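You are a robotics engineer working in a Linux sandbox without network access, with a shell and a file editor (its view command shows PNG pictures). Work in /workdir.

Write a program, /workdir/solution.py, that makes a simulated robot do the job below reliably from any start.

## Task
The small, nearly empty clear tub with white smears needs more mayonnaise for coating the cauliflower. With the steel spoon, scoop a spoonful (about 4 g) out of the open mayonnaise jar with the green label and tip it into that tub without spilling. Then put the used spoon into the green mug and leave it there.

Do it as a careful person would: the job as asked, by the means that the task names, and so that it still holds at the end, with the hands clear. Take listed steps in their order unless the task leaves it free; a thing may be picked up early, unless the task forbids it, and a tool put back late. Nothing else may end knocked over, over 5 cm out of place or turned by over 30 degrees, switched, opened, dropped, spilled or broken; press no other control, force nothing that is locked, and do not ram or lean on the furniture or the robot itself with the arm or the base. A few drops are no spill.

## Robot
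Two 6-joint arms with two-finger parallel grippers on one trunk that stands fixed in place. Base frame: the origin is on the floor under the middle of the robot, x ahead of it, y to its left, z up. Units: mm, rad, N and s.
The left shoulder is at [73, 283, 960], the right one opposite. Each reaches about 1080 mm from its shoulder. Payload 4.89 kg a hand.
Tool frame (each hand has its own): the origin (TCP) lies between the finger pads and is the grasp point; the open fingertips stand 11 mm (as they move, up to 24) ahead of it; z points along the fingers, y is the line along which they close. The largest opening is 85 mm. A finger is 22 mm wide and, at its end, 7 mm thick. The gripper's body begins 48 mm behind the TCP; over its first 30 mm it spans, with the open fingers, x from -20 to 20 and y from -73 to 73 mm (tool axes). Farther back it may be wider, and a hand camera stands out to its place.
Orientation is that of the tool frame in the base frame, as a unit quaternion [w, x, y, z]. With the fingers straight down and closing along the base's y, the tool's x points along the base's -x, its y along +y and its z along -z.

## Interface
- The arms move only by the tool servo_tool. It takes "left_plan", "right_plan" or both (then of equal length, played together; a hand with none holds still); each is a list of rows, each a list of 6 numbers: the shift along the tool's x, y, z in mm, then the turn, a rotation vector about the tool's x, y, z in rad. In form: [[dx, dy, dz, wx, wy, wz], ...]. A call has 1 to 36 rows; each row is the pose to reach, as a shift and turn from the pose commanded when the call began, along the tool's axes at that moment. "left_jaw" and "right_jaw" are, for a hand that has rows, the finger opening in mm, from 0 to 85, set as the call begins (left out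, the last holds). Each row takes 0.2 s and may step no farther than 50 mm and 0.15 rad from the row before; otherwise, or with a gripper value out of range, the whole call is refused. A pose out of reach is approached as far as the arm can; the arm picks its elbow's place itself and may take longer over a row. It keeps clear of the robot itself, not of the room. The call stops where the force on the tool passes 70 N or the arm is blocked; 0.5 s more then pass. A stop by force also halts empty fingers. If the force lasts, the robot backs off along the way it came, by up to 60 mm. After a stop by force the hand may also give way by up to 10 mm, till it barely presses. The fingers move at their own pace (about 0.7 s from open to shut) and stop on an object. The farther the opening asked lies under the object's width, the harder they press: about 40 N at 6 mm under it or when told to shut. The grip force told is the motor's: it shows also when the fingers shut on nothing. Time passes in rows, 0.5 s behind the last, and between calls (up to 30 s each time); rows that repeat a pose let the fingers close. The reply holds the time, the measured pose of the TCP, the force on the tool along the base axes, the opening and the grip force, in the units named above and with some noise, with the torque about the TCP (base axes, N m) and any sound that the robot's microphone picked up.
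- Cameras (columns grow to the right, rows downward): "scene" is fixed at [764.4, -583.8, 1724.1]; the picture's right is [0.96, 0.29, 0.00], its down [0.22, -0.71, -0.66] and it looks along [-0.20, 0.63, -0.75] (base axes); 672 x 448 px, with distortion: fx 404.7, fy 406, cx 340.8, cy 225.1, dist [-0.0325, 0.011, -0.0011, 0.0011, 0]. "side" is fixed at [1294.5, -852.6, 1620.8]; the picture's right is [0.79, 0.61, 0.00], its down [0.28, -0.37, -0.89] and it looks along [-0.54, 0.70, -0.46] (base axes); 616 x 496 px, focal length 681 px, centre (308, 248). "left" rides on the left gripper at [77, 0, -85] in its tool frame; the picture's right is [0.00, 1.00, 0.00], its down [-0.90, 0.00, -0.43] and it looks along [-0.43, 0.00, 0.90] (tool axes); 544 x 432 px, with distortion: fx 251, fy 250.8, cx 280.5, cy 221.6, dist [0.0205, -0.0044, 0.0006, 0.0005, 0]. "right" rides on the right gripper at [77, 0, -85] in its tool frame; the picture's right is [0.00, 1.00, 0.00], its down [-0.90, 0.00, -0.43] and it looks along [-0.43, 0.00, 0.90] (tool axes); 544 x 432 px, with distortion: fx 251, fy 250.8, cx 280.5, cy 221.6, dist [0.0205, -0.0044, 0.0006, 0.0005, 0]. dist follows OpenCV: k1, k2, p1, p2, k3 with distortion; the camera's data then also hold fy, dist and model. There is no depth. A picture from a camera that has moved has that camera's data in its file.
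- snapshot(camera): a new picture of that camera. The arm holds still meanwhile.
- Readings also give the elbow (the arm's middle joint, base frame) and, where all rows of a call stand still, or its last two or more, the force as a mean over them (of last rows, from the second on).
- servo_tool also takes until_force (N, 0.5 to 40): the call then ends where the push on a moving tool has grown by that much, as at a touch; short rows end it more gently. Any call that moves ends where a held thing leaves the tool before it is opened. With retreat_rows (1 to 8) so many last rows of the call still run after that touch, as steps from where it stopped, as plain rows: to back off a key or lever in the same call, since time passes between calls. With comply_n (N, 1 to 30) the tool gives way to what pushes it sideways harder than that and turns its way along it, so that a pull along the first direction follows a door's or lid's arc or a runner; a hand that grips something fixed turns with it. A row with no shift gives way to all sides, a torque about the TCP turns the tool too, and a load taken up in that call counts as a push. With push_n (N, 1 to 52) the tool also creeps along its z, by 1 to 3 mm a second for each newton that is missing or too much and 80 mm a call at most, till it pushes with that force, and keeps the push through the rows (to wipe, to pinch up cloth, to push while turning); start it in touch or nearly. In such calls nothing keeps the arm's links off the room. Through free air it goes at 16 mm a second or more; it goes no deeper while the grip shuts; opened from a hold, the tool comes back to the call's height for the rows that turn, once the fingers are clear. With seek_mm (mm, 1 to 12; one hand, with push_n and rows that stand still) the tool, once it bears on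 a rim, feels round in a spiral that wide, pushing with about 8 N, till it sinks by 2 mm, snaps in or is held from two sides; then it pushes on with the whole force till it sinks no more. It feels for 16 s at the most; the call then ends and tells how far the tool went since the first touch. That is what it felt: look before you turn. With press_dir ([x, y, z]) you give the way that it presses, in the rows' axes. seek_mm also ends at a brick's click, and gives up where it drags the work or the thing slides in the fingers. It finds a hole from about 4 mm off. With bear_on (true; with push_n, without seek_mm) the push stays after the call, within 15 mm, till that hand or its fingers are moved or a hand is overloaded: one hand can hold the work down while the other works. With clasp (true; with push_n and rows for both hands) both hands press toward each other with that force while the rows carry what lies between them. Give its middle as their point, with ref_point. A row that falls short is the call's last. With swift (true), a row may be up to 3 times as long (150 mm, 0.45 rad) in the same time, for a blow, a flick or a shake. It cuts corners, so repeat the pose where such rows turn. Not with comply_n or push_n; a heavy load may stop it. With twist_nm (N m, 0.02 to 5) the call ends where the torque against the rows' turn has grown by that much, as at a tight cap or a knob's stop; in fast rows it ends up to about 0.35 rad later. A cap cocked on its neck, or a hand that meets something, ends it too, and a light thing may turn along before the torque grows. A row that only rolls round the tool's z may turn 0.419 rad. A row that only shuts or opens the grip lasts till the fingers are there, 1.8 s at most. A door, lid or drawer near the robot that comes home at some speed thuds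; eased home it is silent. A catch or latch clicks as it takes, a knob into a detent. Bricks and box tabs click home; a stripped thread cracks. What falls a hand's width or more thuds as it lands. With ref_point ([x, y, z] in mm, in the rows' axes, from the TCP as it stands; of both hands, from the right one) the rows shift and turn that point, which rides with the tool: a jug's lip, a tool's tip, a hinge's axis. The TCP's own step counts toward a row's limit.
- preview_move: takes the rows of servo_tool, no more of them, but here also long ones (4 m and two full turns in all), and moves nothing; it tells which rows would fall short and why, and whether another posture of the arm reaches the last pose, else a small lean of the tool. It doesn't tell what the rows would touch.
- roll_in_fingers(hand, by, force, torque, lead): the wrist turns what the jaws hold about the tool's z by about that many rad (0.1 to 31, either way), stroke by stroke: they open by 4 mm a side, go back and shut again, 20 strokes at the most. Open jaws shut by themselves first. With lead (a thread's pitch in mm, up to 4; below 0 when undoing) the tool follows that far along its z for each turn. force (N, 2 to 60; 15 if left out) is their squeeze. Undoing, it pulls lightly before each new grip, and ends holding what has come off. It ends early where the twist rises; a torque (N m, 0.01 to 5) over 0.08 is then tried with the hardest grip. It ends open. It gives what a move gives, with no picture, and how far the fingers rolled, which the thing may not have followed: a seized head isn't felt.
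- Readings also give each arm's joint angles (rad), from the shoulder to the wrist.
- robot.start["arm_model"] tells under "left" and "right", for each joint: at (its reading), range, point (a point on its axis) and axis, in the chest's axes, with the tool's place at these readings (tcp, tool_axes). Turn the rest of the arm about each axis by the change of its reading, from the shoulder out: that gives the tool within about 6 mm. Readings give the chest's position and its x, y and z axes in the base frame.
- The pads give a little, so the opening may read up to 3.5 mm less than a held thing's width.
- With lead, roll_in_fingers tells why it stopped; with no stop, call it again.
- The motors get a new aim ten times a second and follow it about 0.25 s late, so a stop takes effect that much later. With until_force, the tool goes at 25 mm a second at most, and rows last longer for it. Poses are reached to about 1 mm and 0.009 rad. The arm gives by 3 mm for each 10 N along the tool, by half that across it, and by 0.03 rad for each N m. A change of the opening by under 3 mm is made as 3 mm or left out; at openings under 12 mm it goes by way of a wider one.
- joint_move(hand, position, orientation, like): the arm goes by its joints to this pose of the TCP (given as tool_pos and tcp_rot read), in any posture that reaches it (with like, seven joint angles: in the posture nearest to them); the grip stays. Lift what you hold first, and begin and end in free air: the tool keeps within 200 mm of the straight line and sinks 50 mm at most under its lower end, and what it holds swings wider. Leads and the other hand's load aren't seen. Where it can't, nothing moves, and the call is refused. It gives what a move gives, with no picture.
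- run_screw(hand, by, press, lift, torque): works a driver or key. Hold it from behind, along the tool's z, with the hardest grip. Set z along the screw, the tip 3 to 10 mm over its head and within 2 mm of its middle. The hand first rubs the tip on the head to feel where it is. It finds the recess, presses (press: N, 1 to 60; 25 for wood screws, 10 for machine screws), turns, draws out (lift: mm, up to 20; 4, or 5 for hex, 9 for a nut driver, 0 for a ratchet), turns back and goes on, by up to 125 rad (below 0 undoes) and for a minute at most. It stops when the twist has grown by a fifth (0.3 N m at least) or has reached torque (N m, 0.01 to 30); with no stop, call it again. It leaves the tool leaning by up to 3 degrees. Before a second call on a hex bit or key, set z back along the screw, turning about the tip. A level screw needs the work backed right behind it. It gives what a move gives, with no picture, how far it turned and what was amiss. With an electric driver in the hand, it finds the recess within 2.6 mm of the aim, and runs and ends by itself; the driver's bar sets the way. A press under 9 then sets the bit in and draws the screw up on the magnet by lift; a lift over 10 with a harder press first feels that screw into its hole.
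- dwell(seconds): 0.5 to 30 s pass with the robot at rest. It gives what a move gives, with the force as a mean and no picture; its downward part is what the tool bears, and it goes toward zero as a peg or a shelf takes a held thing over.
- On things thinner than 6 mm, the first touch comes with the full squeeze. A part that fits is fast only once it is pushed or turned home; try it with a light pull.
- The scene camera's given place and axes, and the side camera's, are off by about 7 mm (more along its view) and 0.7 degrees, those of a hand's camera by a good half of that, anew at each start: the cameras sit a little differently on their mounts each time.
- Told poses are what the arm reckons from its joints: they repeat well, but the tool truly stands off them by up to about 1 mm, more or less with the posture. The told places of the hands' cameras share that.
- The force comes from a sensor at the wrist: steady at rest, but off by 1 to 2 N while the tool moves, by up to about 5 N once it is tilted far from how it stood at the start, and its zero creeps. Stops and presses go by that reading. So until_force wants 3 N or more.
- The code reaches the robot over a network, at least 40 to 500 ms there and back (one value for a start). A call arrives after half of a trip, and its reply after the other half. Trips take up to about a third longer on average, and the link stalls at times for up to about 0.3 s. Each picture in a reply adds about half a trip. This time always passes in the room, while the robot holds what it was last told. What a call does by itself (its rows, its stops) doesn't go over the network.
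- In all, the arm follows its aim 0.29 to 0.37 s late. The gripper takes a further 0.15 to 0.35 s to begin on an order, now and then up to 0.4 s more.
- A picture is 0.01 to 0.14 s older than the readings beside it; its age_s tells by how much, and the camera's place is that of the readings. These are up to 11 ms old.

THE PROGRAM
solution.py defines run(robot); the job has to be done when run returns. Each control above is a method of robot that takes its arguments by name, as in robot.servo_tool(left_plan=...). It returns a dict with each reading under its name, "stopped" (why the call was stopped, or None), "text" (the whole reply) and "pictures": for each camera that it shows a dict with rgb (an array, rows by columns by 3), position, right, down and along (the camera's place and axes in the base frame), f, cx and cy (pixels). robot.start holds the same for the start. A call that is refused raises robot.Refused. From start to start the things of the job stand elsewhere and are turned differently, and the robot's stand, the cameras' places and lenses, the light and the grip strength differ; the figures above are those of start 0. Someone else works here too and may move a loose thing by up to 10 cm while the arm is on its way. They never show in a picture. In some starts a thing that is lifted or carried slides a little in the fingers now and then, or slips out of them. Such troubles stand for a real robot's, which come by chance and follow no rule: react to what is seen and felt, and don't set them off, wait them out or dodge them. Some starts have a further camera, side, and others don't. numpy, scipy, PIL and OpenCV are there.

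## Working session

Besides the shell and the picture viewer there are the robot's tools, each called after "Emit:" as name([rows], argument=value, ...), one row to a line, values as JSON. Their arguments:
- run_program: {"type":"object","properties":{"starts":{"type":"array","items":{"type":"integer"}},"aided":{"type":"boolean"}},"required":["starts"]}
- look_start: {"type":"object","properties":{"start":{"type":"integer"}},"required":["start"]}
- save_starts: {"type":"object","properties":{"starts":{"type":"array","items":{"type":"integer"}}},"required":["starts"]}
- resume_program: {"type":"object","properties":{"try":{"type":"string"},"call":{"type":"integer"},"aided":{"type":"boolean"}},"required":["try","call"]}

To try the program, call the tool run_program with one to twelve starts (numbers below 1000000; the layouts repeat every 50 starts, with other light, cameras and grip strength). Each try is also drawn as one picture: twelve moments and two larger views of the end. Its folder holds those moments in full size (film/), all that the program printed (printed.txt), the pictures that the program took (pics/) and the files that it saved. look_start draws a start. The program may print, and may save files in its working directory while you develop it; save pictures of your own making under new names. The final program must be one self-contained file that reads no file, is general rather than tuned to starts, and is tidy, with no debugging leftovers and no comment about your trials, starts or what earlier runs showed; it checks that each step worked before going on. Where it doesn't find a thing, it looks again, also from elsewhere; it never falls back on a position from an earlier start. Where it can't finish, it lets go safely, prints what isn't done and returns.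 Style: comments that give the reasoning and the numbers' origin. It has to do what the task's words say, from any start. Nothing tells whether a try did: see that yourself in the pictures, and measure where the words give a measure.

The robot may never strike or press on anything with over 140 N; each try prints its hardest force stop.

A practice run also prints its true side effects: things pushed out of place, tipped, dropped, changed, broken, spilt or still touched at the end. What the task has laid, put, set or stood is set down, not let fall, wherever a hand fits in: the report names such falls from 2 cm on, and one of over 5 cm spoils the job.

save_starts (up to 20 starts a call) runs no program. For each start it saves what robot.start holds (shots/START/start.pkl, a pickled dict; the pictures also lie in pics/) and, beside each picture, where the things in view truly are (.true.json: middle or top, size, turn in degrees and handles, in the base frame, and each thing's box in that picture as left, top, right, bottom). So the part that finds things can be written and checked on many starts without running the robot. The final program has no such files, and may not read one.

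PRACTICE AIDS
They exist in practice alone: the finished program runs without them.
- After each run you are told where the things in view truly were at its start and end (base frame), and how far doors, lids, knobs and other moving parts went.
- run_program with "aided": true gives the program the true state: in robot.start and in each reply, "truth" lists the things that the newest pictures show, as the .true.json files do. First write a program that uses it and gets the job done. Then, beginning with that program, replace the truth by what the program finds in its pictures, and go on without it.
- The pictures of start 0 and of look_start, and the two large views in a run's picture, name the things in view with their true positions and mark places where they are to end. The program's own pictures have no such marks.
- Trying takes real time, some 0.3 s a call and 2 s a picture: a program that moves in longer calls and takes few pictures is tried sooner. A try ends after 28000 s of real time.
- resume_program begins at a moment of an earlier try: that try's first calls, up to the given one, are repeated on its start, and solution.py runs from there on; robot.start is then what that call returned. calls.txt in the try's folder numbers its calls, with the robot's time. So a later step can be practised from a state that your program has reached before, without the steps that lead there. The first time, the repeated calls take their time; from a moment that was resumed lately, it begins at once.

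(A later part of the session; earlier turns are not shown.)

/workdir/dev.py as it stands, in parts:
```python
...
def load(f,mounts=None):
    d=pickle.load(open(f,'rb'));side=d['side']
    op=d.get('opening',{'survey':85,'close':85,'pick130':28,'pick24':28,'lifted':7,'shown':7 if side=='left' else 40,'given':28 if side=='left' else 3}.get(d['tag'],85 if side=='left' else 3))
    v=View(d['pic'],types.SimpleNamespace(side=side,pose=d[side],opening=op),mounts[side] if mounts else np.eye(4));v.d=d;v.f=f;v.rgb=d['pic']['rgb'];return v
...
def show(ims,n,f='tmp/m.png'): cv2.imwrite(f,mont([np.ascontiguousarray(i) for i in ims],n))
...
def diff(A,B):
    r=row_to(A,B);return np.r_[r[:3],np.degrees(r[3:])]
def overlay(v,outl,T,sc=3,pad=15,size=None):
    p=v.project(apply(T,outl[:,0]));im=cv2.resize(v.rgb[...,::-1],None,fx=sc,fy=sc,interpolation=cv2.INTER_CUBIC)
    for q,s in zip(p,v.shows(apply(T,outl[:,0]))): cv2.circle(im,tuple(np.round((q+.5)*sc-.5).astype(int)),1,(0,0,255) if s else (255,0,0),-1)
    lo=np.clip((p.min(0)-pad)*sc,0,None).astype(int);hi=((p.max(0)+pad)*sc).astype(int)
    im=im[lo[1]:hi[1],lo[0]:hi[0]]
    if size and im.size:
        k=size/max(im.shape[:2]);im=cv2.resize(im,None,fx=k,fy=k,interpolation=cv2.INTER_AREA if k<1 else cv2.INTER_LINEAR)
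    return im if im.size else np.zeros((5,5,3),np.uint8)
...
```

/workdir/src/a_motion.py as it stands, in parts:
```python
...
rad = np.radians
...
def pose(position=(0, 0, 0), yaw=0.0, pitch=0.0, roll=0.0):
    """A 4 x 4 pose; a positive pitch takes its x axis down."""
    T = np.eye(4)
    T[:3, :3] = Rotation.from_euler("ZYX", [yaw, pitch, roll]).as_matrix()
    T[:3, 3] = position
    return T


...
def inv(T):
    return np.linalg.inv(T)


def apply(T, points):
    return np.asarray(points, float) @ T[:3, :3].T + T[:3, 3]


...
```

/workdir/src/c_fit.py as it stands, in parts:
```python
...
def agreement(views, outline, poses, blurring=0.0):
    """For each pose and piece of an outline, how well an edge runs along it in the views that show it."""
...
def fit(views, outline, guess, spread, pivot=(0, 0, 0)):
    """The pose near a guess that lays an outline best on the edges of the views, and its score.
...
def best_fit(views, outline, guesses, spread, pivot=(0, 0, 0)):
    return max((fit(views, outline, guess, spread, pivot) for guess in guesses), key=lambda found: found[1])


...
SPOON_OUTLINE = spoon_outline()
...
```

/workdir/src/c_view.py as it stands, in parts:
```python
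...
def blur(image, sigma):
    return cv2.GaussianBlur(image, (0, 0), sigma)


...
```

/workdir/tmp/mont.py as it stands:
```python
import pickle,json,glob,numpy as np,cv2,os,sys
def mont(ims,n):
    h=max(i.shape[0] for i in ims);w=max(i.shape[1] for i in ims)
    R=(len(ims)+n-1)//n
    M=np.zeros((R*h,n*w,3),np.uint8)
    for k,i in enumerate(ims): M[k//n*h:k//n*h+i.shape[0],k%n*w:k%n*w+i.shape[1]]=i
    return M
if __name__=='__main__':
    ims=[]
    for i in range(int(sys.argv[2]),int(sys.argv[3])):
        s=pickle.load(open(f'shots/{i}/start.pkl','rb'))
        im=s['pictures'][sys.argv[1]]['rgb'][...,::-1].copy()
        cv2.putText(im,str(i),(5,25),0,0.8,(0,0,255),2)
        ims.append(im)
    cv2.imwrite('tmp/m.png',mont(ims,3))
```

View /workdir/runs/030_start103/film.png

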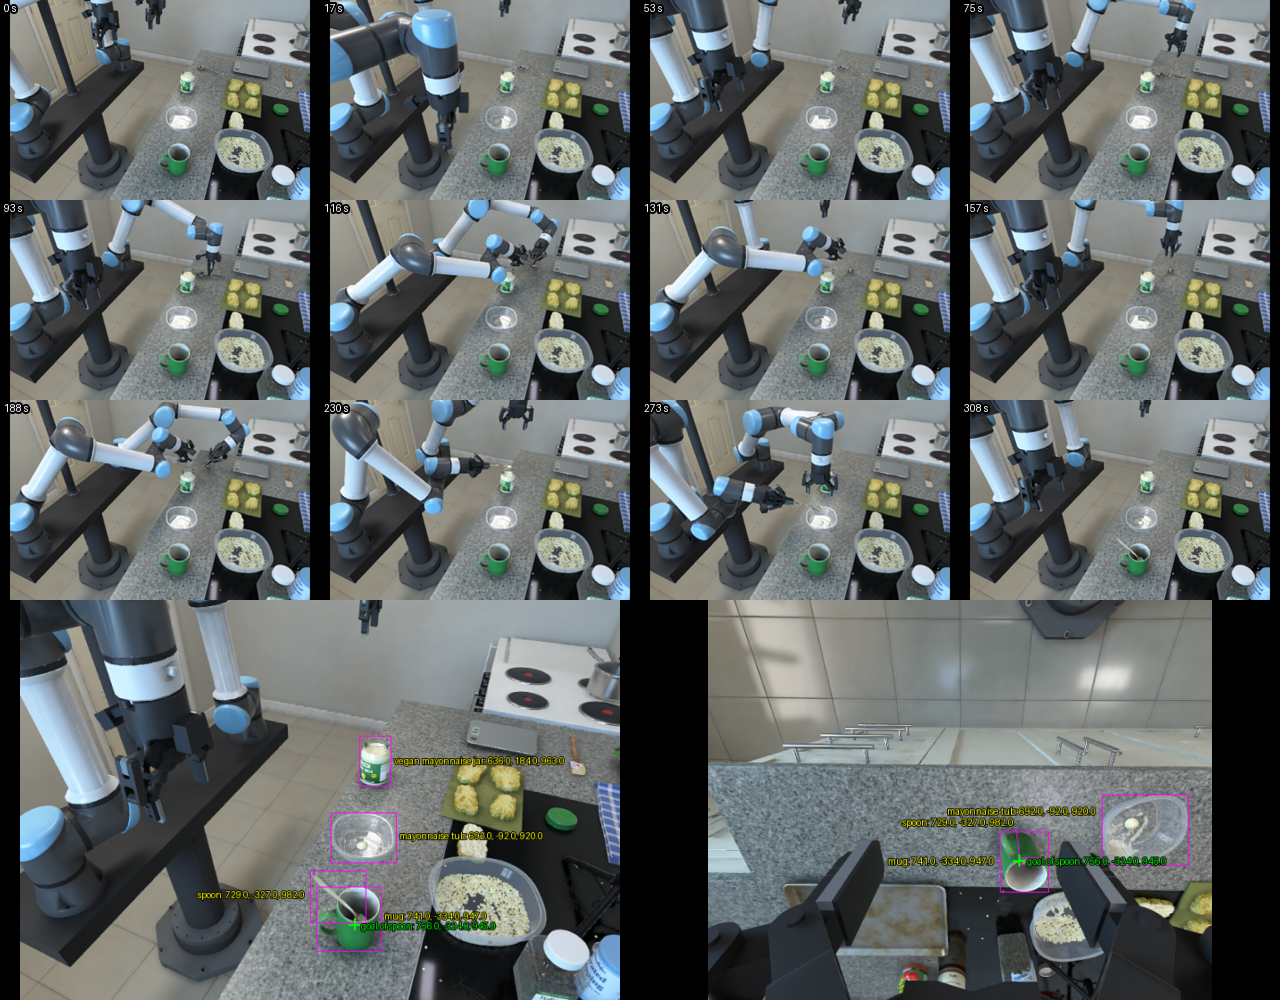

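```bash
cd /workdir && cat t17.py; grep "v18" runs/030_start103/diag.txt; echo; echo mug still; grep -h "putinmug-stillthere" runs/02[6-9]_*/diag.txt runs/030_*/diag.txt | awk '{print $5}' | sort -n | tr '\n' ' '; echo; echo jar;  grep -h "dig-stillthere" runs/02[6-9]_*/diag.txt runs/030_*/diag.txt | awk '{print $5}' | sort -n | tr '\n' ' '; echo; echo tub; grep -h "tipout-stillthere" runs/02[6-9]_*/diag.txt runs/030_*/diag.txt | awk '{print $5}' | sort -n | tr '\n' ' '; echo; echo pinch; grep -h "measurepinch.* fit" runs/02[6-9]_*/diag.txt runs/030_*/diag.txt | awk '{print $5}' | sort -n | tr '\n' ' '; echo; echo rightjaw; grep -h "jaw right 0 " runs/02[6-9]_*/diag.txt runs/030_*/diag.txt | awk '{print $6}' | sort -n | tr '\n' ' '; echo; echo bowl; grep -h "viewbowl.* best" runs/02[6-9]_*/diag.txt runs/030_*/diag.txt | awk '{print $5}' | sort -n | head -30 | tr '\n' ' ' ; echo; echo stands; grep -h "standsinmug.* best" runs/02[6-9]_*/diag.txt runs/030_*/diag.txt | awk '{print $5}' | sort -n | head -30 | tr '\n' ' '; echo; echo pickup; grep -h "pickup.* best" runs/02[6-9]_*/diag.txt runs/030_*/diag.txt | awk '{print $5}' | sort -n | head -50 | tr '\n' ' '; echo; echo survey; grep -h "survey.* fit 96\|survey.* fit 192" runs/02[6-9]_*/diag.txt runs/030_*/diag.txt | awk '{print $4":"$5}' | sort -n | tr '\n' ' ';  echo; grep -h "survey.* best" runs/02[6-9]_*/diag.txt runs/030_*/diag.txt | awk '{print $5}' | sort -n | tr '\n' ' '; python t17.py runs/030_start103 runs/030_start102
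```

```text
from dev import *
ims=[]
for run in sys.argv[1:]:
    fs=sorted(glob.glob(run+'/v*measurepinch*'))[-2:]
    d=pickle.load(open(fs[0],'rb'));V=[load(f,d['mounts']) for f in fs]
    g=d['grip'];pivot=apply(inv(g),(0,0,12));S0=d['left']@g
    guesses = [S0 @ pose(pivot, pitch=swing) @ pose(-pivot) for swing in rad([0, -12, 12, 24, -24])]
    S,sc=best_fit(V,SPOON_OUTLINE,guesses,(3, 1.5, 3, 8, 5, 1.5),pivot)
    print(run,sc,diff(S0,S),[agreement([v],SPOON_OUTLINE,S[None]).sum().round(2) for v in V],'roll',np.degrees(np.arcsin(S[2,1])).round(),np.degrees(np.arcsin(S0[2,1])).round())
    ims+=[overlay(v,SPOON_OUTLINE,S,4,size=380) for v in V]
show(ims,4)
  109 v18_handover-measurepinch_right.pkl best 148 0.21 [713.4 401.4 970.1] [ 2.4 -0.3 -0.5 -5.7 -6.6 -2.5]
  109 v18_handover-measurepinch_right.pkl fit 148 0.25 [712.1 402.2 970.4] [-0.3  1.4  0.4  0.2  0.2 -1.3]

mug still
0.39 0.44 0.51 0.56 0.57 0.58 0.59 0.59 0.59 0.60 0.60 0.60 0.61 0.61 0.61 0.61 0.61 0.61 0.62 0.62 0.62 0.62 0.62 0.62 0.62 0.63 0.63 0.63 0.63 0.63 0.63 0.64 0.64 0.64 0.64 0.64 0.64 0.64 0.65 0.65 0.65 
jar
0.36 0.36 0.36 0.37 0.37 0.38 0.38 0.38 0.38 0.38 0.39 0.39 0.39 0.39 0.39 0.39 0.39 0.39 0.39 0.39 0.40 0.40 0.40 0.40 0.40 0.40 0.40 0.40 0.40 0.40 0.40 0.40 0.40 0.40 0.40 0.40 0.40 0.40 0.40 0.40 0.40 0.41 0.41 0.41 0.41 0.41 0.41 0.41 0.41 0.41 0.41 0.41 0.41 0.41 0.41 0.41 0.41 0.42 0.42 0.42 0.42 0.42 0.42 0.42 0.42 0.42 0.42 0.42 0.42 0.43 0.43 0.43 0.43 0.43 0.43 0.44 0.44 0.44 0.45 0.45 0.45 0.46 
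tub
0.38 0.45 0.46 0.46 0.47 0.47 0.47 0.47 0.47 0.47 0.47 0.47 0.48 0.48 0.48 0.48 0.48 0.48 0.48 0.48 0.48 0.49 0.49 0.49 0.49 0.49 0.49 0.49 0.49 0.49 0.49 0.50 0.50 0.50 0.50 0.50 0.50 0.50 0.50 0.50 0.50 0.50 0.50 0.50 0.50 0.51 0.51 0.51 0.51 0.51 0.51 0.51 0.51 0.51 0.51 0.51 0.52 0.52 0.52 0.52 0.52 0.52 0.53 0.53 0.53 0.53 0.53 0.53 0.53 0.54 0.56 0.56 
pinch
0.25 0.29 0.30 0.30 0.30 0.30 0.31 0.31 0.32 0.32 0.32 0.32 0.32 0.33 0.33 0.33 0.34 0.34 0.34 0.34 0.34 0.34 0.35 0.35 0.35 0.35 0.35 0.35 0.35 0.35 0.36 0.36 0.37 0.37 0.38 0.39 0.39 0.39 0.39 0.40 0.40 0.40 0.41 0.43 
rightjaw
3.2 3.4 3.5 3.5 3.5 3.5 3.5 3.5 3.5 3.5 3.5 3.5 3.5 3.5 3.5 3.5 3.6 3.6 3.6 3.6 3.6 3.6 3.6 3.6 3.6 3.6 3.6 3.6 3.6 3.6 3.6 3.6 3.7 3.7 3.7 3.7 3.7 3.7 4.4 5.5 
bowl
0.35 0.35 0.36 0.36 0.36 0.37 0.37 0.37 0.37 0.38 0.38 0.38 0.39 0.39 0.39 0.39 0.40 0.40 0.40 0.40 0.40 0.41 0.41 0.41 0.41 0.41 0.41 0.41 0.41 0.41 
stands
0.54 0.57 0.59 0.59 0.59 0.60 0.60 0.61 0.61 0.61 0.61 0.62 0.62 0.62 0.62 0.62 0.63 0.63 0.63 0.63 0.63 0.64 0.64 0.64 0.64 0.64 0.65 0.65 0.65 0.65 
pickup
0.05 0.06 0.07 0.07 0.07 0.07 0.08 0.08 0.10 0.11 0.14 0.15 0.39 0.42 0.43 0.43 0.43 0.43 0.44 0.44 0.44 0.45 0.46 0.46 0.47 0.47 0.47 0.48 0.48 0.48 0.48 0.49 0.49 0.49 0.50 0.50 0.50 0.50 0.50 0.51 0.51 0.51 0.51 0.51 0.51 0.51 0.51 0.51 0.52 0.52 
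survey
96:0.38 96:0.39 96:0.39 96:0.40 96:0.41 96:0.41 96:0.41 96:0.41 96:0.41 96:0.42 96:0.42 96:0.42 96:0.42 96:0.42 96:0.42 96:0.42 96:0.42 96:0.43 96:0.43 96:0.43 96:0.43 96:0.43 96:0.43 96:0.43 96:0.43 96:0.43 96:0.43 96:0.43 96:0.43 96:0.44 96:0.44 96:0.44 96:0.44 96:0.45 96:0.45 96:0.45 96:0.46 96:0.46 96:0.46 96:0.57 96:0.68 96:0.68 96:0.68 96:0.68 96:0.68 96:0.71 96:0.71 96:0.72 96:0.72 96:0.72 96:0.72 96:0.73 96:0.73 96:0.73 96:0.73 96:0.73 96:0.73 96:0.73 96:0.73 96:0.74 96:0.74 96:0.74 96:0.74 96:0.74 96:0.74 96:0.74 96:0.74 96:0.74 96:0.74 96:0.75 96:0.75 96:0.75 96:0.76 96:0.76 96:0.76 96:0.76 96:0.76 96:0.76 192:0.33 192:0.39 192:0.40 192:0.41 192:0.41 192:0.42 192:0.42 192:0.43 192:0.44 192:0.44 192:0.45 192:0.45 192:0.46 192:0.46 192:0.47 192:0.47 192:0.47 192:0.48 192:0.48 192:0.48 192:0.49 192:0.49 192:0.49 192:0.49 192:0.49 192:0.49 192:0.49 192:0.50 192:0.50 192:0.50 192:0.50 192:0.50 192:0.50 192:0.51 192:0.51 192:0.51 192:0.51 192:0.51 192:0.52 
0.37 0.38 0.39 0.39 0.39 0.40 0.40 0.40 0.41 0.41 0.42 0.42 0.42 0.42 0.42 0.42 0.42 0.42 0.42 0.43 0.43 0.43 0.43 0.43 0.43 0.43 0.43 0.43 0.43 0.43 0.44 0.44 0.45 0.45 0.45 0.46 0.47 0.48 0.48 runs/030_start103 0.37148745628932767 [ -0.2   0.  -12.4  -7.9  -2.1   0.1] [np.float64(0.45), np.float64(0.33)] roll -5.0 -0.0
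runs/030_start102 0.3392611004981271 [-2.4 -1.9 -0.8 -4.5  1.6  1.7] [np.float64(0.38), np.float64(0.32)] roll -3.0 -0.0
```

View /workdir/tmp/m.png

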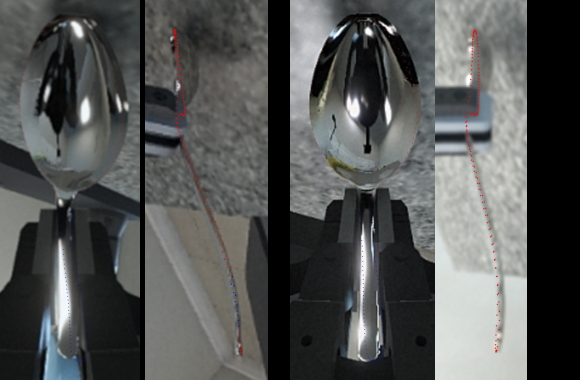

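```bash
cd /workdir && cat > t18.py <<'E'
from dev import *
ims=[]
run='runs/030_start103'
fs=sorted(glob.glob(run+'/v*measurepinch*'))[:2]
d=pickle.load(open(fs[0],'rb'));V=[load(f,d['mounts']) for f in fs]
g=d['grip'];pivot=apply(inv(g),(0,0,12));S0=d['left']@g
guesses = [S0 @ pose(pivot, pitch=swing) @ pose(-pivot) for swing in rad([0, -12, 12, 24, -24])]
S,sc=best_fit(V,SPOON_OUTLINE,guesses,(3, 1.5, 3, 4, 5, 1.5),pivot)
S,sc=fit(V, SPOON_OUTLINE, S, (1.5, 1, 1.5, 2, 1.5, 1), pivot)
print(sc,diff(S0,S),[agreement([v],SPOON_OUTLINE,S[None]).sum().round(2) for v in V]); print(d['truth']); print(S[:3,3])
ims+=[overlay(v,SPOON_OUTLINE,S,2,pad=40,size=430) for v in V]
ims+=[v.rgb[...,::-1] for v in V]
for f in ['v22_putinmug-stillthere_right','v03_survey_right']:
    ims.append(load('runs/030_start102/'+f+'.pkl').rgb[...,::-1])
show(ims,2)
E
python t18.py; head -12 runs/030_start102/diag.txt | cut -c1-150
```

```text
0.24658105112288664 [ 2.2  1.2 -0.3 -5.4 -6.5 -3.8] [np.float64(0.34), np.float64(0.2)]
[{'name': 'spoon', 'centre': [719.0, 405.0, 977.0], 'size': [189.0, 39.0, 18.0], 'yaw': 54.0, 'tilt': 55, 'foot_top_z': [895.0, 1058.0], 'handles': [[709.0, 390.0, 996.0]]}, {'name': 'vegan mayonnaise jar', 'centre': [636.0, 184.0, 963.0], 'size': [84.0, 84.0, 126.0], 'yaw': -31.0, 'tilt': 0, 'foot_top_z': [900.0, 1026.0]}, {'name': 'mayonnaise tub', 'centre': [692.0, -92.0, 920.0], 'size': [152.0, 149.0, 40.0], 'yaw': 111.0, 'tilt': 0, 'foot_top_z': [900.0, 940.0]}, {'name': 'mug', 'centre': [741.0, -334.0, 947.0], 'size': [116.0, 78.0, 95.0], 'yaw': -145.0, 'tilt': 0, 'foot_top_z': [900.0, 995.0], 'handles': [[697.0, -365.0, 955.0]]}, {'name': 'big cauliflower slice', 'centre': [897.0, 309.0, 915.0], 'size': [129.0, 78.0, 16.0], 'yaw': 82.0, 'tilt': 0, 'foot_top_z': [907.0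, 923.0]}, {'name': 'top left drawer unit drawer', 'centre': [808.0, 500.0, 780.0], 'handles': [[562.0, 500.0, 797.0]], 'moves': 'slides', 'axis': [-1.0, 0.0, 0.0], 'now': 0.0, 'shut_open': [0.0, 475.0]}, {'name': 'narrow cauliflower slice', 'centre': [900.0, 168.0, 915.0], 'size': [119.0, 62.0, 16.0], 'yaw': -82.0, 'tilt': 0, 'foot_top_z': [907.0, 923.0]}, {'name': 'kitchen scale', 'centre': [970.0, 560.0, 909.0], 'size': [170.0, 220.0, 18.0], 'yaw': -90.0, 'tilt': 0, 'foot_top_z': [900.0, 918.0]}, {'name': 'chopping board', 'centre': [947.0, 238.0, 903.0], 'size': [300.0, 200.0, 7.0], 'yaw': -90.0, 'tilt': 0, 'foot_top_z': [900.0, 907.0]}, {'name': 'broad cauliflower slice', 'centre': [995.0, 312.0, 915.0], 'size': [115.0, 84.0, 16.0], 'yaw': 96.0, 'tilt': 0, 'foot_top_z': [907.0, 923.0]}, {'name': 'small cauliflower slice', 'centre': [997.0, 175.0, 915.0], 'size': [100.0, 63.0, 16.0], 'yaw': -100.0, 'tilt': 0, 'foot_top_z': [907.0, 923.0]}, {'name': 'second left drawer unit drawer', 'centre': [808.0, 500.0, 636.0], 'handles': [[562.0, 500.0, 653.0]], 'moves': 'slides', 'axis': [-1.0, 0.0, 0.0], 'now': 0.0, 'shut_open': [0.0, 475.0]}, {'name': 'mayonnaise-coated cauliflower slice', 'centre': [935.0, 11.0, 908.0], 'size': [124.0, 70.0, 17.0], 'yaw': -84.0, 'tilt': 180, 'foot_top_z': [900.0, 917.0]}]
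[712.1 402.2 970.4]
   29 v10_survey_left.pkl fit 96 0.57 [ 794.9 -354.8  900. ] [0.4 0.2 0.  0.  0.  0. ]
   29 v10_survey_left.pkl fit 192 0.33 [818.4 129.4 900. ] [ 1.4 -0.1  0.   0.   0.   0. ]
   29 v10_survey_left.pkl fit 96 0.42 [ 749.4 -145.7  900. ] [0.6 0.6 0.  0.  0.  2. ]
   29 v10_survey_left.pkl fit 148 0.40 [692.1 262.  900. ] [ 4.8 -2.   0.   0.   0.  -2.4]
   29 v10_survey_left.pkl best 148 0.41 [691.8 262.  900.1] [ 0.1 -0.3  0.1 -2.5 -0.2 -0.2]
   29 survey edge 617.5 925.0 {'mug': array([ 794.9, -354.8]), 'jar': array([818.4, 129.4]), 'tub': array([ 749.4, -145.7])} [691.8 262. ] -111
   54 v11_pickup_left.pkl fit 148 0.55 [692.  262.3 900. ] [-0.3  0.1  0.   0.   0.  -0. ]
   54 v11_pickup_left.pkl best 148 0.56 [691.7 262.4 900.3] [ 0.  -0.3  0.3 -2.1 -0.  -0.1]
   57 v12_pickup_left.pkl fit 148 0.59 [691.2 262.9 900. ] [-0.3 -0.6  0.   0.   0.   0.6]
   57 v12_pickup_left.pkl best 148 0.60 [691.4 262.9 899.1] [-0.1  0.2 -0.9  1.2 -0.1  0. ]
   61 stopped ['pick_up'] stopped in row 12 (left hand): the force on the tool changed by as much as was asked; the commanded pose now lies on the row
   64 jaw left 0 -> 6.5 [-0.7  0.7  0.4]
```

View /workdir/tmp/m.png

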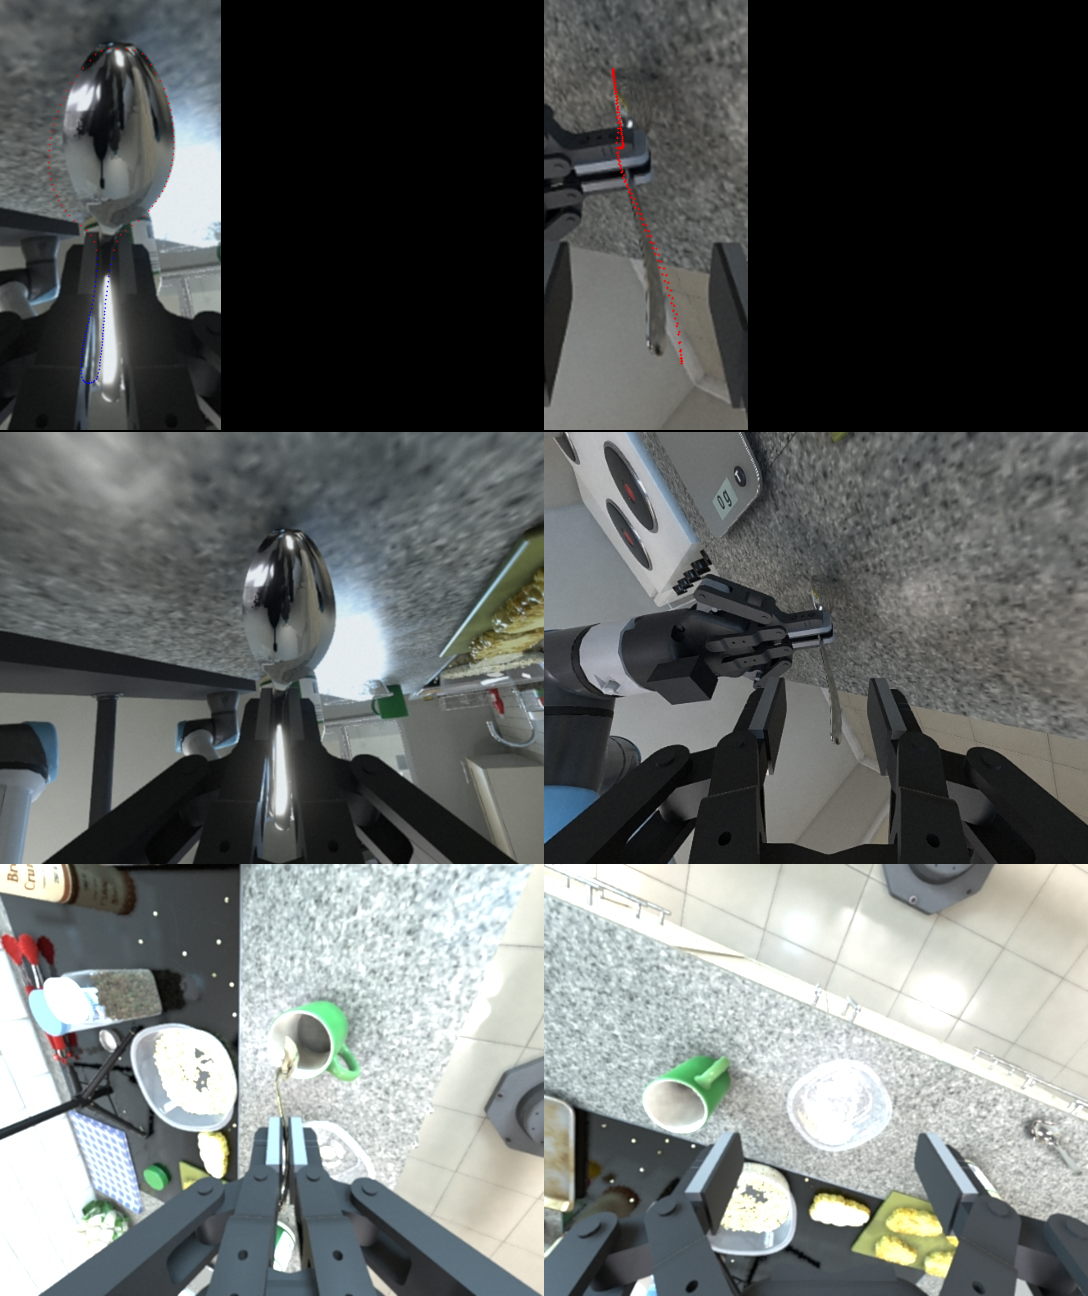

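Emit:
save_starts(starts=[105,106,107,108,109,110,111,112,113,114,115,116,117,118,119,120,121,122,123,124])

```text
shots/105: start.pkl, pics/000_scene.true.json, pics/000_right.true.json, pics/000_left.true.json, pics/000_side.true.json
shots/106: start.pkl, pics/000_scene.true.json, pics/000_right.true.json, pics/000_left.true.json, pics/000_side.true.json
shots/107: start.pkl, pics/000_scene.true.json, pics/000_right.true.json, pics/000_left.true.json, pics/000_side.true.json
shots/108: start.pkl, pics/000_scene.true.json, pics/000_right.true.json, pics/000_left.true.json, pics/000_side.true.json
shots/109: start.pkl, pics/000_scene.true.json, pics/000_right.true.json, pics/000_left.true.json, pics/000_side.true.json
shots/110: start.pkl, pics/000_scene.true.json, pics/000_right.true.json, pics/000_left.true.json, pics/000_side.true.json
shots/111: start.pkl, pics/000_scene.true.json, pics/000_right.true.json, pics/000_left.true.json, pics/000_side.true.json
shots/112: start.pkl, pics/000_scene.true.json, pics/000_right.true.json, pics/000_left.true.json, pics/000_side.true.json
shots/113: start.pkl, pics/000_scene.true.json, pics/000_right.true.json, pics/000_left.true.json, pics/000_side.true.json
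shots/114: start.pkl, pics/000_scene.true.json, pics/000_right.true.json, pics/000_left.true.json, pics/000_side.true.json
shots/115: start.pkl, pics/000_scene.true.json, pics/000_right.true.json, pics/000_left.true.json, pics/000_side.true.json
shots/116: start.pkl, pics/000_scene.true.json, pics/000_right.true.json, pics/000_left.true.json, pics/000_side.true.json
shots/117: start.pkl, pics/000_scene.true.json, pics/000_right.true.json, pics/000_left.true.json, pics/000_side.true.json
shots/118: start.pkl, pics/000_scene.true.json, pics/000_right.true.json, pics/000_left.true.json, pics/000_side.true.json
shots/119: start.pkl, pics/000_scene.true.json, pics/000_right.true.json, pics/000_left.true.json, pics/000_side.true.json
shots/120: start.pkl, pics/000_scene.true.json, pics/000_right.true.json, pics/000_left.true.json, pics/000_side.true.json
shots/121: start.pkl, pics/000_scene.true.json, pics/000_right.true.json, pics/000_left.true.json, pics/000_side.true.json
shots/122: start.pkl, pics/000_scene.true.json, pics/000_right.true.json, pics/000_left.true.json, pics/000_side.true.json
shots/123: start.pkl, pics/000_scene.true.json, pics/000_right.true.json, pics/000_left.true.json, pics/000_side.true.json
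shots/124: start.pkl, pics/000_scene.true.json, pics/000_right.true.json, pics/000_left.true.json, pics/000_side.true.json
```

Emit:
save_starts(starts=[125,126,127,128,129,130,131,132,133,134,135,136,137,138,139,150,151,152,153,154])

```text
shots/125: start.pkl, pics/000_scene.true.json, pics/000_right.true.json, pics/000_left.true.json, pics/000_side.true.json
shots/126: start.pkl, pics/000_scene.true.json, pics/000_right.true.json, pics/000_left.true.json, pics/000_side.true.json
shots/127: start.pkl, pics/000_scene.true.json, pics/000_right.true.json, pics/000_left.true.json, pics/000_side.true.json
shots/128: start.pkl, pics/000_scene.true.json, pics/000_right.true.json, pics/000_left.true.json, pics/000_side.true.json
shots/129: start.pkl, pics/000_scene.true.json, pics/000_right.true.json, pics/000_left.true.json, pics/000_side.true.json
shots/130: start.pkl, pics/000_scene.true.json, pics/000_right.true.json, pics/000_left.true.json, pics/000_side.true.json
shots/131: start.pkl, pics/000_scene.true.json, pics/000_right.true.json, pics/000_left.true.json, pics/000_side.true.json
shots/132: start.pkl, pics/000_scene.true.json, pics/000_right.true.json, pics/000_left.true.json, pics/000_side.true.json
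shots/133: start.pkl, pics/000_scene.true.json, pics/000_right.true.json, pics/000_left.true.json, pics/000_side.true.json
shots/134: start.pkl, pics/000_scene.true.json, pics/000_right.true.json, pics/000_left.true.json, pics/000_side.true.json
shots/135: start.pkl, pics/000_scene.true.json, pics/000_right.true.json, pics/000_left.true.json, pics/000_side.true.json
shots/136: start.pkl, pics/000_scene.true.json, pics/000_right.true.json, pics/000_left.true.json, pics/000_side.true.json
shots/137: start.pkl, pics/000_scene.true.json, pics/000_right.true.json, pics/000_left.true.json, pics/000_side.true.json
shots/138: start.pkl, pics/000_scene.true.json, pics/000_right.true.json, pics/000_left.true.json, pics/000_side.true.json
shots/139: start.pkl, pics/000_scene.true.json, pics/000_right.true.json, pics/000_left.true.json, pics/000_side.true.json
shots/150: start.pkl, pics/000_scene.true.json, pics/000_right.true.json, pics/000_left.true.json, pics/000_side.true.json
shots/151: start.pkl, pics/000_scene.true.json, pics/000_right.true.json, pics/000_left.true.json, pics/000_side.true.json
shots/152: start.pkl, pics/000_scene.true.json, pics/000_right.true.json, pics/000_left.true.json, pics/000_side.true.json
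shots/153: start.pkl, pics/000_scene.true.json, pics/000_right.true.json, pics/000_left.true.json, pics/000_side.true.json
shots/154: start.pkl, pics/000_scene.true.json, pics/000_right.true.json, pics/000_left.true.json, pics/000_side.true.json
```

Emit:
save_starts(starts=[50,51,52,53,54,55,56,57,58,59,60,61,62,63,64,65,66,67,68,69])

```text
shots/50: start.pkl, pics/000_scene.true.json, pics/000_right.true.json, pics/000_left.true.json, pics/000_side.true.json
shots/51: start.pkl, pics/000_scene.true.json, pics/000_right.true.json, pics/000_left.true.json, pics/000_side.true.json
shots/52: start.pkl, pics/000_scene.true.json, pics/000_right.true.json, pics/000_left.true.json, pics/000_side.true.json
shots/53: start.pkl, pics/000_scene.true.json, pics/000_right.true.json, pics/000_left.true.json, pics/000_side.true.json
shots/54: start.pkl, pics/000_scene.true.json, pics/000_right.true.json, pics/000_left.true.json, pics/000_side.true.json
shots/55: start.pkl, pics/000_scene.true.json, pics/000_right.true.json, pics/000_left.true.json, pics/000_side.true.json
shots/56: start.pkl, pics/000_scene.true.json, pics/000_right.true.json, pics/000_left.true.json, pics/000_side.true.json
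shots/57: start.pkl, pics/000_scene.true.json, pics/000_right.true.json, pics/000_left.true.json, pics/000_side.true.json
shots/58: start.pkl, pics/000_scene.true.json, pics/000_right.true.json, pics/000_left.true.json, pics/000_side.true.json
shots/59: start.pkl, pics/000_scene.true.json, pics/000_right.true.json, pics/000_left.true.json, pics/000_side.true.json
shots/60: start.pkl, pics/000_scene.true.json, pics/000_right.true.json, pics/000_left.true.json, pics/000_side.true.json
shots/61: start.pkl, pics/000_scene.true.json, pics/000_right.true.json, pics/000_left.true.json, pics/000_side.true.json
shots/62: start.pkl, pics/000_scene.true.json, pics/000_right.true.json, pics/000_left.true.json, pics/000_side.true.json
shots/63: start.pkl, pics/000_scene.true.json, pics/000_right.true.json, pics/000_left.true.json, pics/000_side.true.json
shots/64: start.pkl, pics/000_scene.true.json, pics/000_right.true.json, pics/000_left.true.json, pics/000_side.true.json
shots/65: start.pkl, pics/000_scene.true.json, pics/000_right.true.json, pics/000_left.true.json, pics/000_side.true.json
shots/66: start.pkl, pics/000_scene.true.json, pics/000_right.true.json, pics/000_left.true.json, pics/000_side.true.json
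shots/67: start.pkl, pics/000_scene.true.json, pics/000_right.true.json, pics/000_left.true.json, pics/000_side.true.json
shots/68: start.pkl, pics/000_scene.true.json, pics/000_right.true.json, pics/000_left.true.json, pics/000_side.true.json
shots/69: start.pkl, pics/000_scene.true.json, pics/000_right.true.json, pics/000_left.true.json, pics/000_side.true.json
```

Emit:
save_starts(starts=[70,71,72,73,74,75,76,77,78,79,80,81,82,83,84,85,86,87,88,89])

```text
shots/70: start.pkl, pics/000_scene.true.json, pics/000_right.true.json, pics/000_left.true.json, pics/000_side.true.json
shots/71: start.pkl, pics/000_scene.true.json, pics/000_right.true.json, pics/000_left.true.json, pics/000_side.true.json
shots/72: start.pkl, pics/000_scene.true.json, pics/000_right.true.json, pics/000_left.true.json, pics/000_side.true.json
shots/73: start.pkl, pics/000_scene.true.json, pics/000_right.true.json, pics/000_left.true.json, pics/000_side.true.json
shots/74: start.pkl, pics/000_scene.true.json, pics/000_right.true.json, pics/000_left.true.json, pics/000_side.true.json
shots/75: start.pkl, pics/000_scene.true.json, pics/000_right.true.json, pics/000_left.true.json, pics/000_side.true.json
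shots/76: start.pkl, pics/000_scene.true.json, pics/000_right.true.json, pics/000_left.true.json, pics/000_side.true.json
shots/77: start.pkl, pics/000_scene.true.json, pics/000_right.true.json, pics/000_left.true.json, pics/000_side.true.json
shots/78: start.pkl, pics/000_scene.true.json, pics/000_right.true.json, pics/000_left.true.json, pics/000_side.true.json
shots/79: start.pkl, pics/000_scene.true.json, pics/000_right.true.json, pics/000_left.true.json, pics/000_side.true.json
shots/80: start.pkl, pics/000_scene.true.json, pics/000_right.true.json, pics/000_left.true.json, pics/000_side.true.json
shots/81: start.pkl, pics/000_scene.true.json, pics/000_right.true.json, pics/000_left.true.json, pics/000_side.true.json
shots/82: start.pkl, pics/000_scene.true.json, pics/000_right.true.json, pics/000_left.true.json, pics/000_side.true.json
shots/83: start.pkl, pics/000_scene.true.json, pics/000_right.true.json, pics/000_left.true.json, pics/000_side.true.json
shots/84: start.pkl, pics/000_scene.true.json, pics/000_right.true.json, pics/000_left.true.json, pics/000_side.true.json
shots/85: start.pkl, pics/000_scene.true.json, pics/000_right.true.json, pics/000_left.true.json, pics/000_side.true.json
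shots/86: start.pkl, pics/000_scene.true.json, pics/000_right.true.json, pics/000_left.true.json, pics/000_side.true.json
shots/87: start.pkl, pics/000_scene.true.json, pics/000_right.true.json, pics/000_left.true.json, pics/000_side.true.json
shots/88: start.pkl, pics/000_scene.true.json, pics/000_right.true.json, pics/000_left.true.json, pics/000_side.true.json
shots/89: start.pkl, pics/000_scene.true.json, pics/000_right.true.json, pics/000_left.true.json, pics/000_side.true.json
```

Emit:
save_starts(starts=[100,101,102,103,104,155,156,157,158,159,160,161,162,163,164,165,166,167,168,169])

```text
shots/100: start.pkl, pics/000_scene.true.json, pics/000_right.true.json, pics/000_left.true.json, pics/000_side.true.json
shots/101: start.pkl, pics/000_scene.true.json, pics/000_right.true.json, pics/000_left.true.json, pics/000_side.true.json
shots/102: start.pkl, pics/000_scene.true.json, pics/000_right.true.json, pics/000_left.true.json, pics/000_side.true.json
shots/103: start.pkl, pics/000_scene.true.json, pics/000_right.true.json, pics/000_left.true.json, pics/000_side.true.json
shots/104: start.pkl, pics/000_scene.true.json, pics/000_right.true.json, pics/000_left.true.json, pics/000_side.true.json
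shots/155: start.pkl, pics/000_scene.true.json, pics/000_right.true.json, pics/000_left.true.json, pics/000_side.true.json
shots/156: start.pkl, pics/000_scene.true.json, pics/000_right.true.json, pics/000_left.true.json, pics/000_side.true.json
shots/157: start.pkl, pics/000_scene.true.json, pics/000_right.true.json, pics/000_left.true.json, pics/000_side.true.json
shots/158: start.pkl, pics/000_scene.true.json, pics/000_right.true.json, pics/000_left.true.json, pics/000_side.true.json
shots/159: start.pkl, pics/000_scene.true.json, pics/000_right.true.json, pics/000_left.true.json, pics/000_side.true.json
shots/160: start.pkl, pics/000_scene.true.json, pics/000_right.true.json, pics/000_left.true.json, pics/000_side.true.json
shots/161: start.pkl, pics/000_scene.true.json, pics/000_right.true.json, pics/000_left.true.json, pics/000_side.true.json
shots/162: start.pkl, pics/000_scene.true.json, pics/000_right.true.json, pics/000_left.true.json, pics/000_side.true.json
shots/163: start.pkl, pics/000_scene.true.json, pics/000_right.true.json, pics/000_left.true.json, pics/000_side.true.json
shots/164: start.pkl, pics/000_scene.true.json, pics/000_right.true.json, pics/000_left.true.json, pics/000_side.true.json
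shots/165: start.pkl, pics/000_scene.true.json, pics/000_right.true.json, pics/000_left.true.json, pics/000_side.true.json
shots/166: start.pkl, pics/000_scene.true.json, pics/000_right.true.json, pics/000_left.true.json, pics/000_side.true.json
shots/167: start.pkl, pics/000_scene.true.json, pics/000_right.true.json, pics/000_left.true.json, pics/000_side.true.json
shots/168: start.pkl, pics/000_scene.true.json, pics/000_right.true.json, pics/000_left.true.json, pics/000_side.true.json
shots/169: start.pkl, pics/000_scene.true.json, pics/000_right.true.json, pics/000_left.true.json, pics/000_side.true.json
```

```bash
cd /workdir && cat > t19.py <<'E'
import pickle,glob,numpy as np,cv2,sys
sys.path.insert(0,'tmp');from mont import mont
R=[]
for f in glob.glob('shots/*/start.pkl'):
    n=int(f.split('/')[1]);s=pickle.load(open(f,'rb'))
    for side in('left','right'):
        im=np.asarray(s['pictures'][side]['rgb']);g=im.astype(np.float32).mean(2)
        L=np.log(g+20);hp=L-cv2.GaussianBlur(L,(0,0),1);mid=cv2.GaussianBlur(L,(0,0),1)-cv2.GaussianBlur(L,(0,0),3)
        noise=np.percentile(cv2.blur(np.abs(hp),(15,15)),10)
        c=np.log(im.reshape(-1,3).mean(0))
        R.append((n,side,np.median(g),(g>245).mean(),np.percentile(np.abs(hp),99.5)/np.percentile(np.abs(mid),99.5),noise,c[0]-c[2],c[1]-(c[0]+c[2])/2,im))
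ims=[]
for k,nm in ((2,'med'),(3,'sat'),(4,'sharp'),(5,'noise'),(6,'r-b'),(7,'g')):
    S=sorted(R,key=lambda r:r[k]);print(nm,np.percentile([r[k] for r in R],[5,25,50,75,95]).round(3));print('  lo',[(r[0],r[1][0],round(float(r[k]),3)) for r in S[:8]]);print('  hi',[(r[0],r[1][0],round(float(r[k]),3)) for r in S[-8:]])
    for r in ({2:S[:4]+S[-4:],4:S[:2],5:S[-2:]}.get(k,[])):
        im=cv2.resize(r[-1][...,::-1],None,fx=.6,fy=.6,interpolation=cv2.INTER_AREA);cv2.putText(im,'%d %s %s'%(r[0],r[1],nm),(4,16),0,.6,(0,0,255),2);ims.append(im)
cv2.imwrite('tmp/m.png',mont(ims,4))
E
python t19.py
```

```text
med [105.    116.667 125.5   133.333 147.35 ]
  lo [(9, 'r', 84.667), (66, 'r', 85.667), (37, 'l', 89.333), (169, 'r', 92.0), (36, 'r', 92.667), (169, 'l', 94.667), (59, 'r', 95.0), (168, 'r', 98.667)]
  hi [(156, 'r', 151.333), (82, 'l', 153.667), (163, 'r', 157.0), (52, 'r', 157.667), (63, 'l', 158.667), (75, 'l', 167.333), (80, 'r', 174.0), (102, 'r', 210.0)]
sat [0.    0.    0.    0.002 0.016]
  lo [(84, 'l', 0.0), (64, 'r', 0.0), (134, 'l', 0.0), (108, 'l', 0.0), (108, 'r', 0.0), (165, 'l', 0.0), (106, 'l', 0.0), (39, 'r', 0.0)]
  hi [(82, 'l', 0.019), (17, 'l', 0.022), (63, 'l', 0.024), (12, 'l', 0.028), (4, 'r', 0.034), (75, 'l', 0.037), (80, 'r', 0.059), (102, 'r', 0.186)]
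sharp [0.439 0.561 0.647 0.804 1.004]
  lo [(89, 'r', 0.378), (87, 'r', 0.385), (109, 'r', 0.387), (130, 'r', 0.387), (110, 'l', 0.393), (158, 'l', 0.394), (109, 'l', 0.405), (132, 'l', 0.412)]
  hi [(121, 'l', 1.026), (159, 'l', 1.034), (137, 'l', 1.048), (58, 'l', 1.049), (38, 'l', 1.059), (50, 'l', 1.069), (107, 'l', 1.077), (79, 'r', 1.084)]
noise [0.002 0.003 0.004 0.006 0.008]
  lo [(102, 'r', 0.002), (63, 'l', 0.002), (75, 'l', 0.002), (120, 'r', 0.002), (163, 'l', 0.002), (72, 'r', 0.002), (105, 'l', 0.002), (83, 'r', 0.002)]
  hi [(56, 'r', 0.009), (160, 'l', 0.009), (135, 'l', 0.009), (1, 'r', 0.009), (79, 'r', 0.009), (79, 'l', 0.009), (11, 'l', 0.009), (169, 'r', 0.009)]
r-b [-0.093 -0.046 -0.011  0.023  0.069]
  lo [(153, 'r', -0.173), (105, 'r', -0.133), (51, 'l', -0.129), (7, 'r', -0.129), (16, 'r', -0.123), (8, 'l', -0.12), (128, 'r', -0.111), (88, 'l', -0.104)]
  hi [(121, 'l', 0.084), (15, 'l', 0.086), (154, 'r', 0.087), (56, 'l', 0.091), (74, 'r', 0.096), (28, 'l', 0.125), (128, 'l', 0.13), (89, 'r', 0.155)]
g [0.013 0.024 0.032 0.039 0.052]
  lo [(9, 'r', 0.001), (118, 'r', 0.002), (11, 'r', 0.005), (162, 'r', 0.006), (127, 'l', 0.007), (100, 'l', 0.007), (1, 'l', 0.007), (159, 'r', 0.009)]
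  hi [(166, 'l', 0.054), (57, 'r', 0.055), (28, 'r', 0.056), (30, 'l', 0.057), (105, 'r', 0.057), (120, 'l', 0.058), (166, 'r', 0.065), (15, 'l', 0.074)]
```

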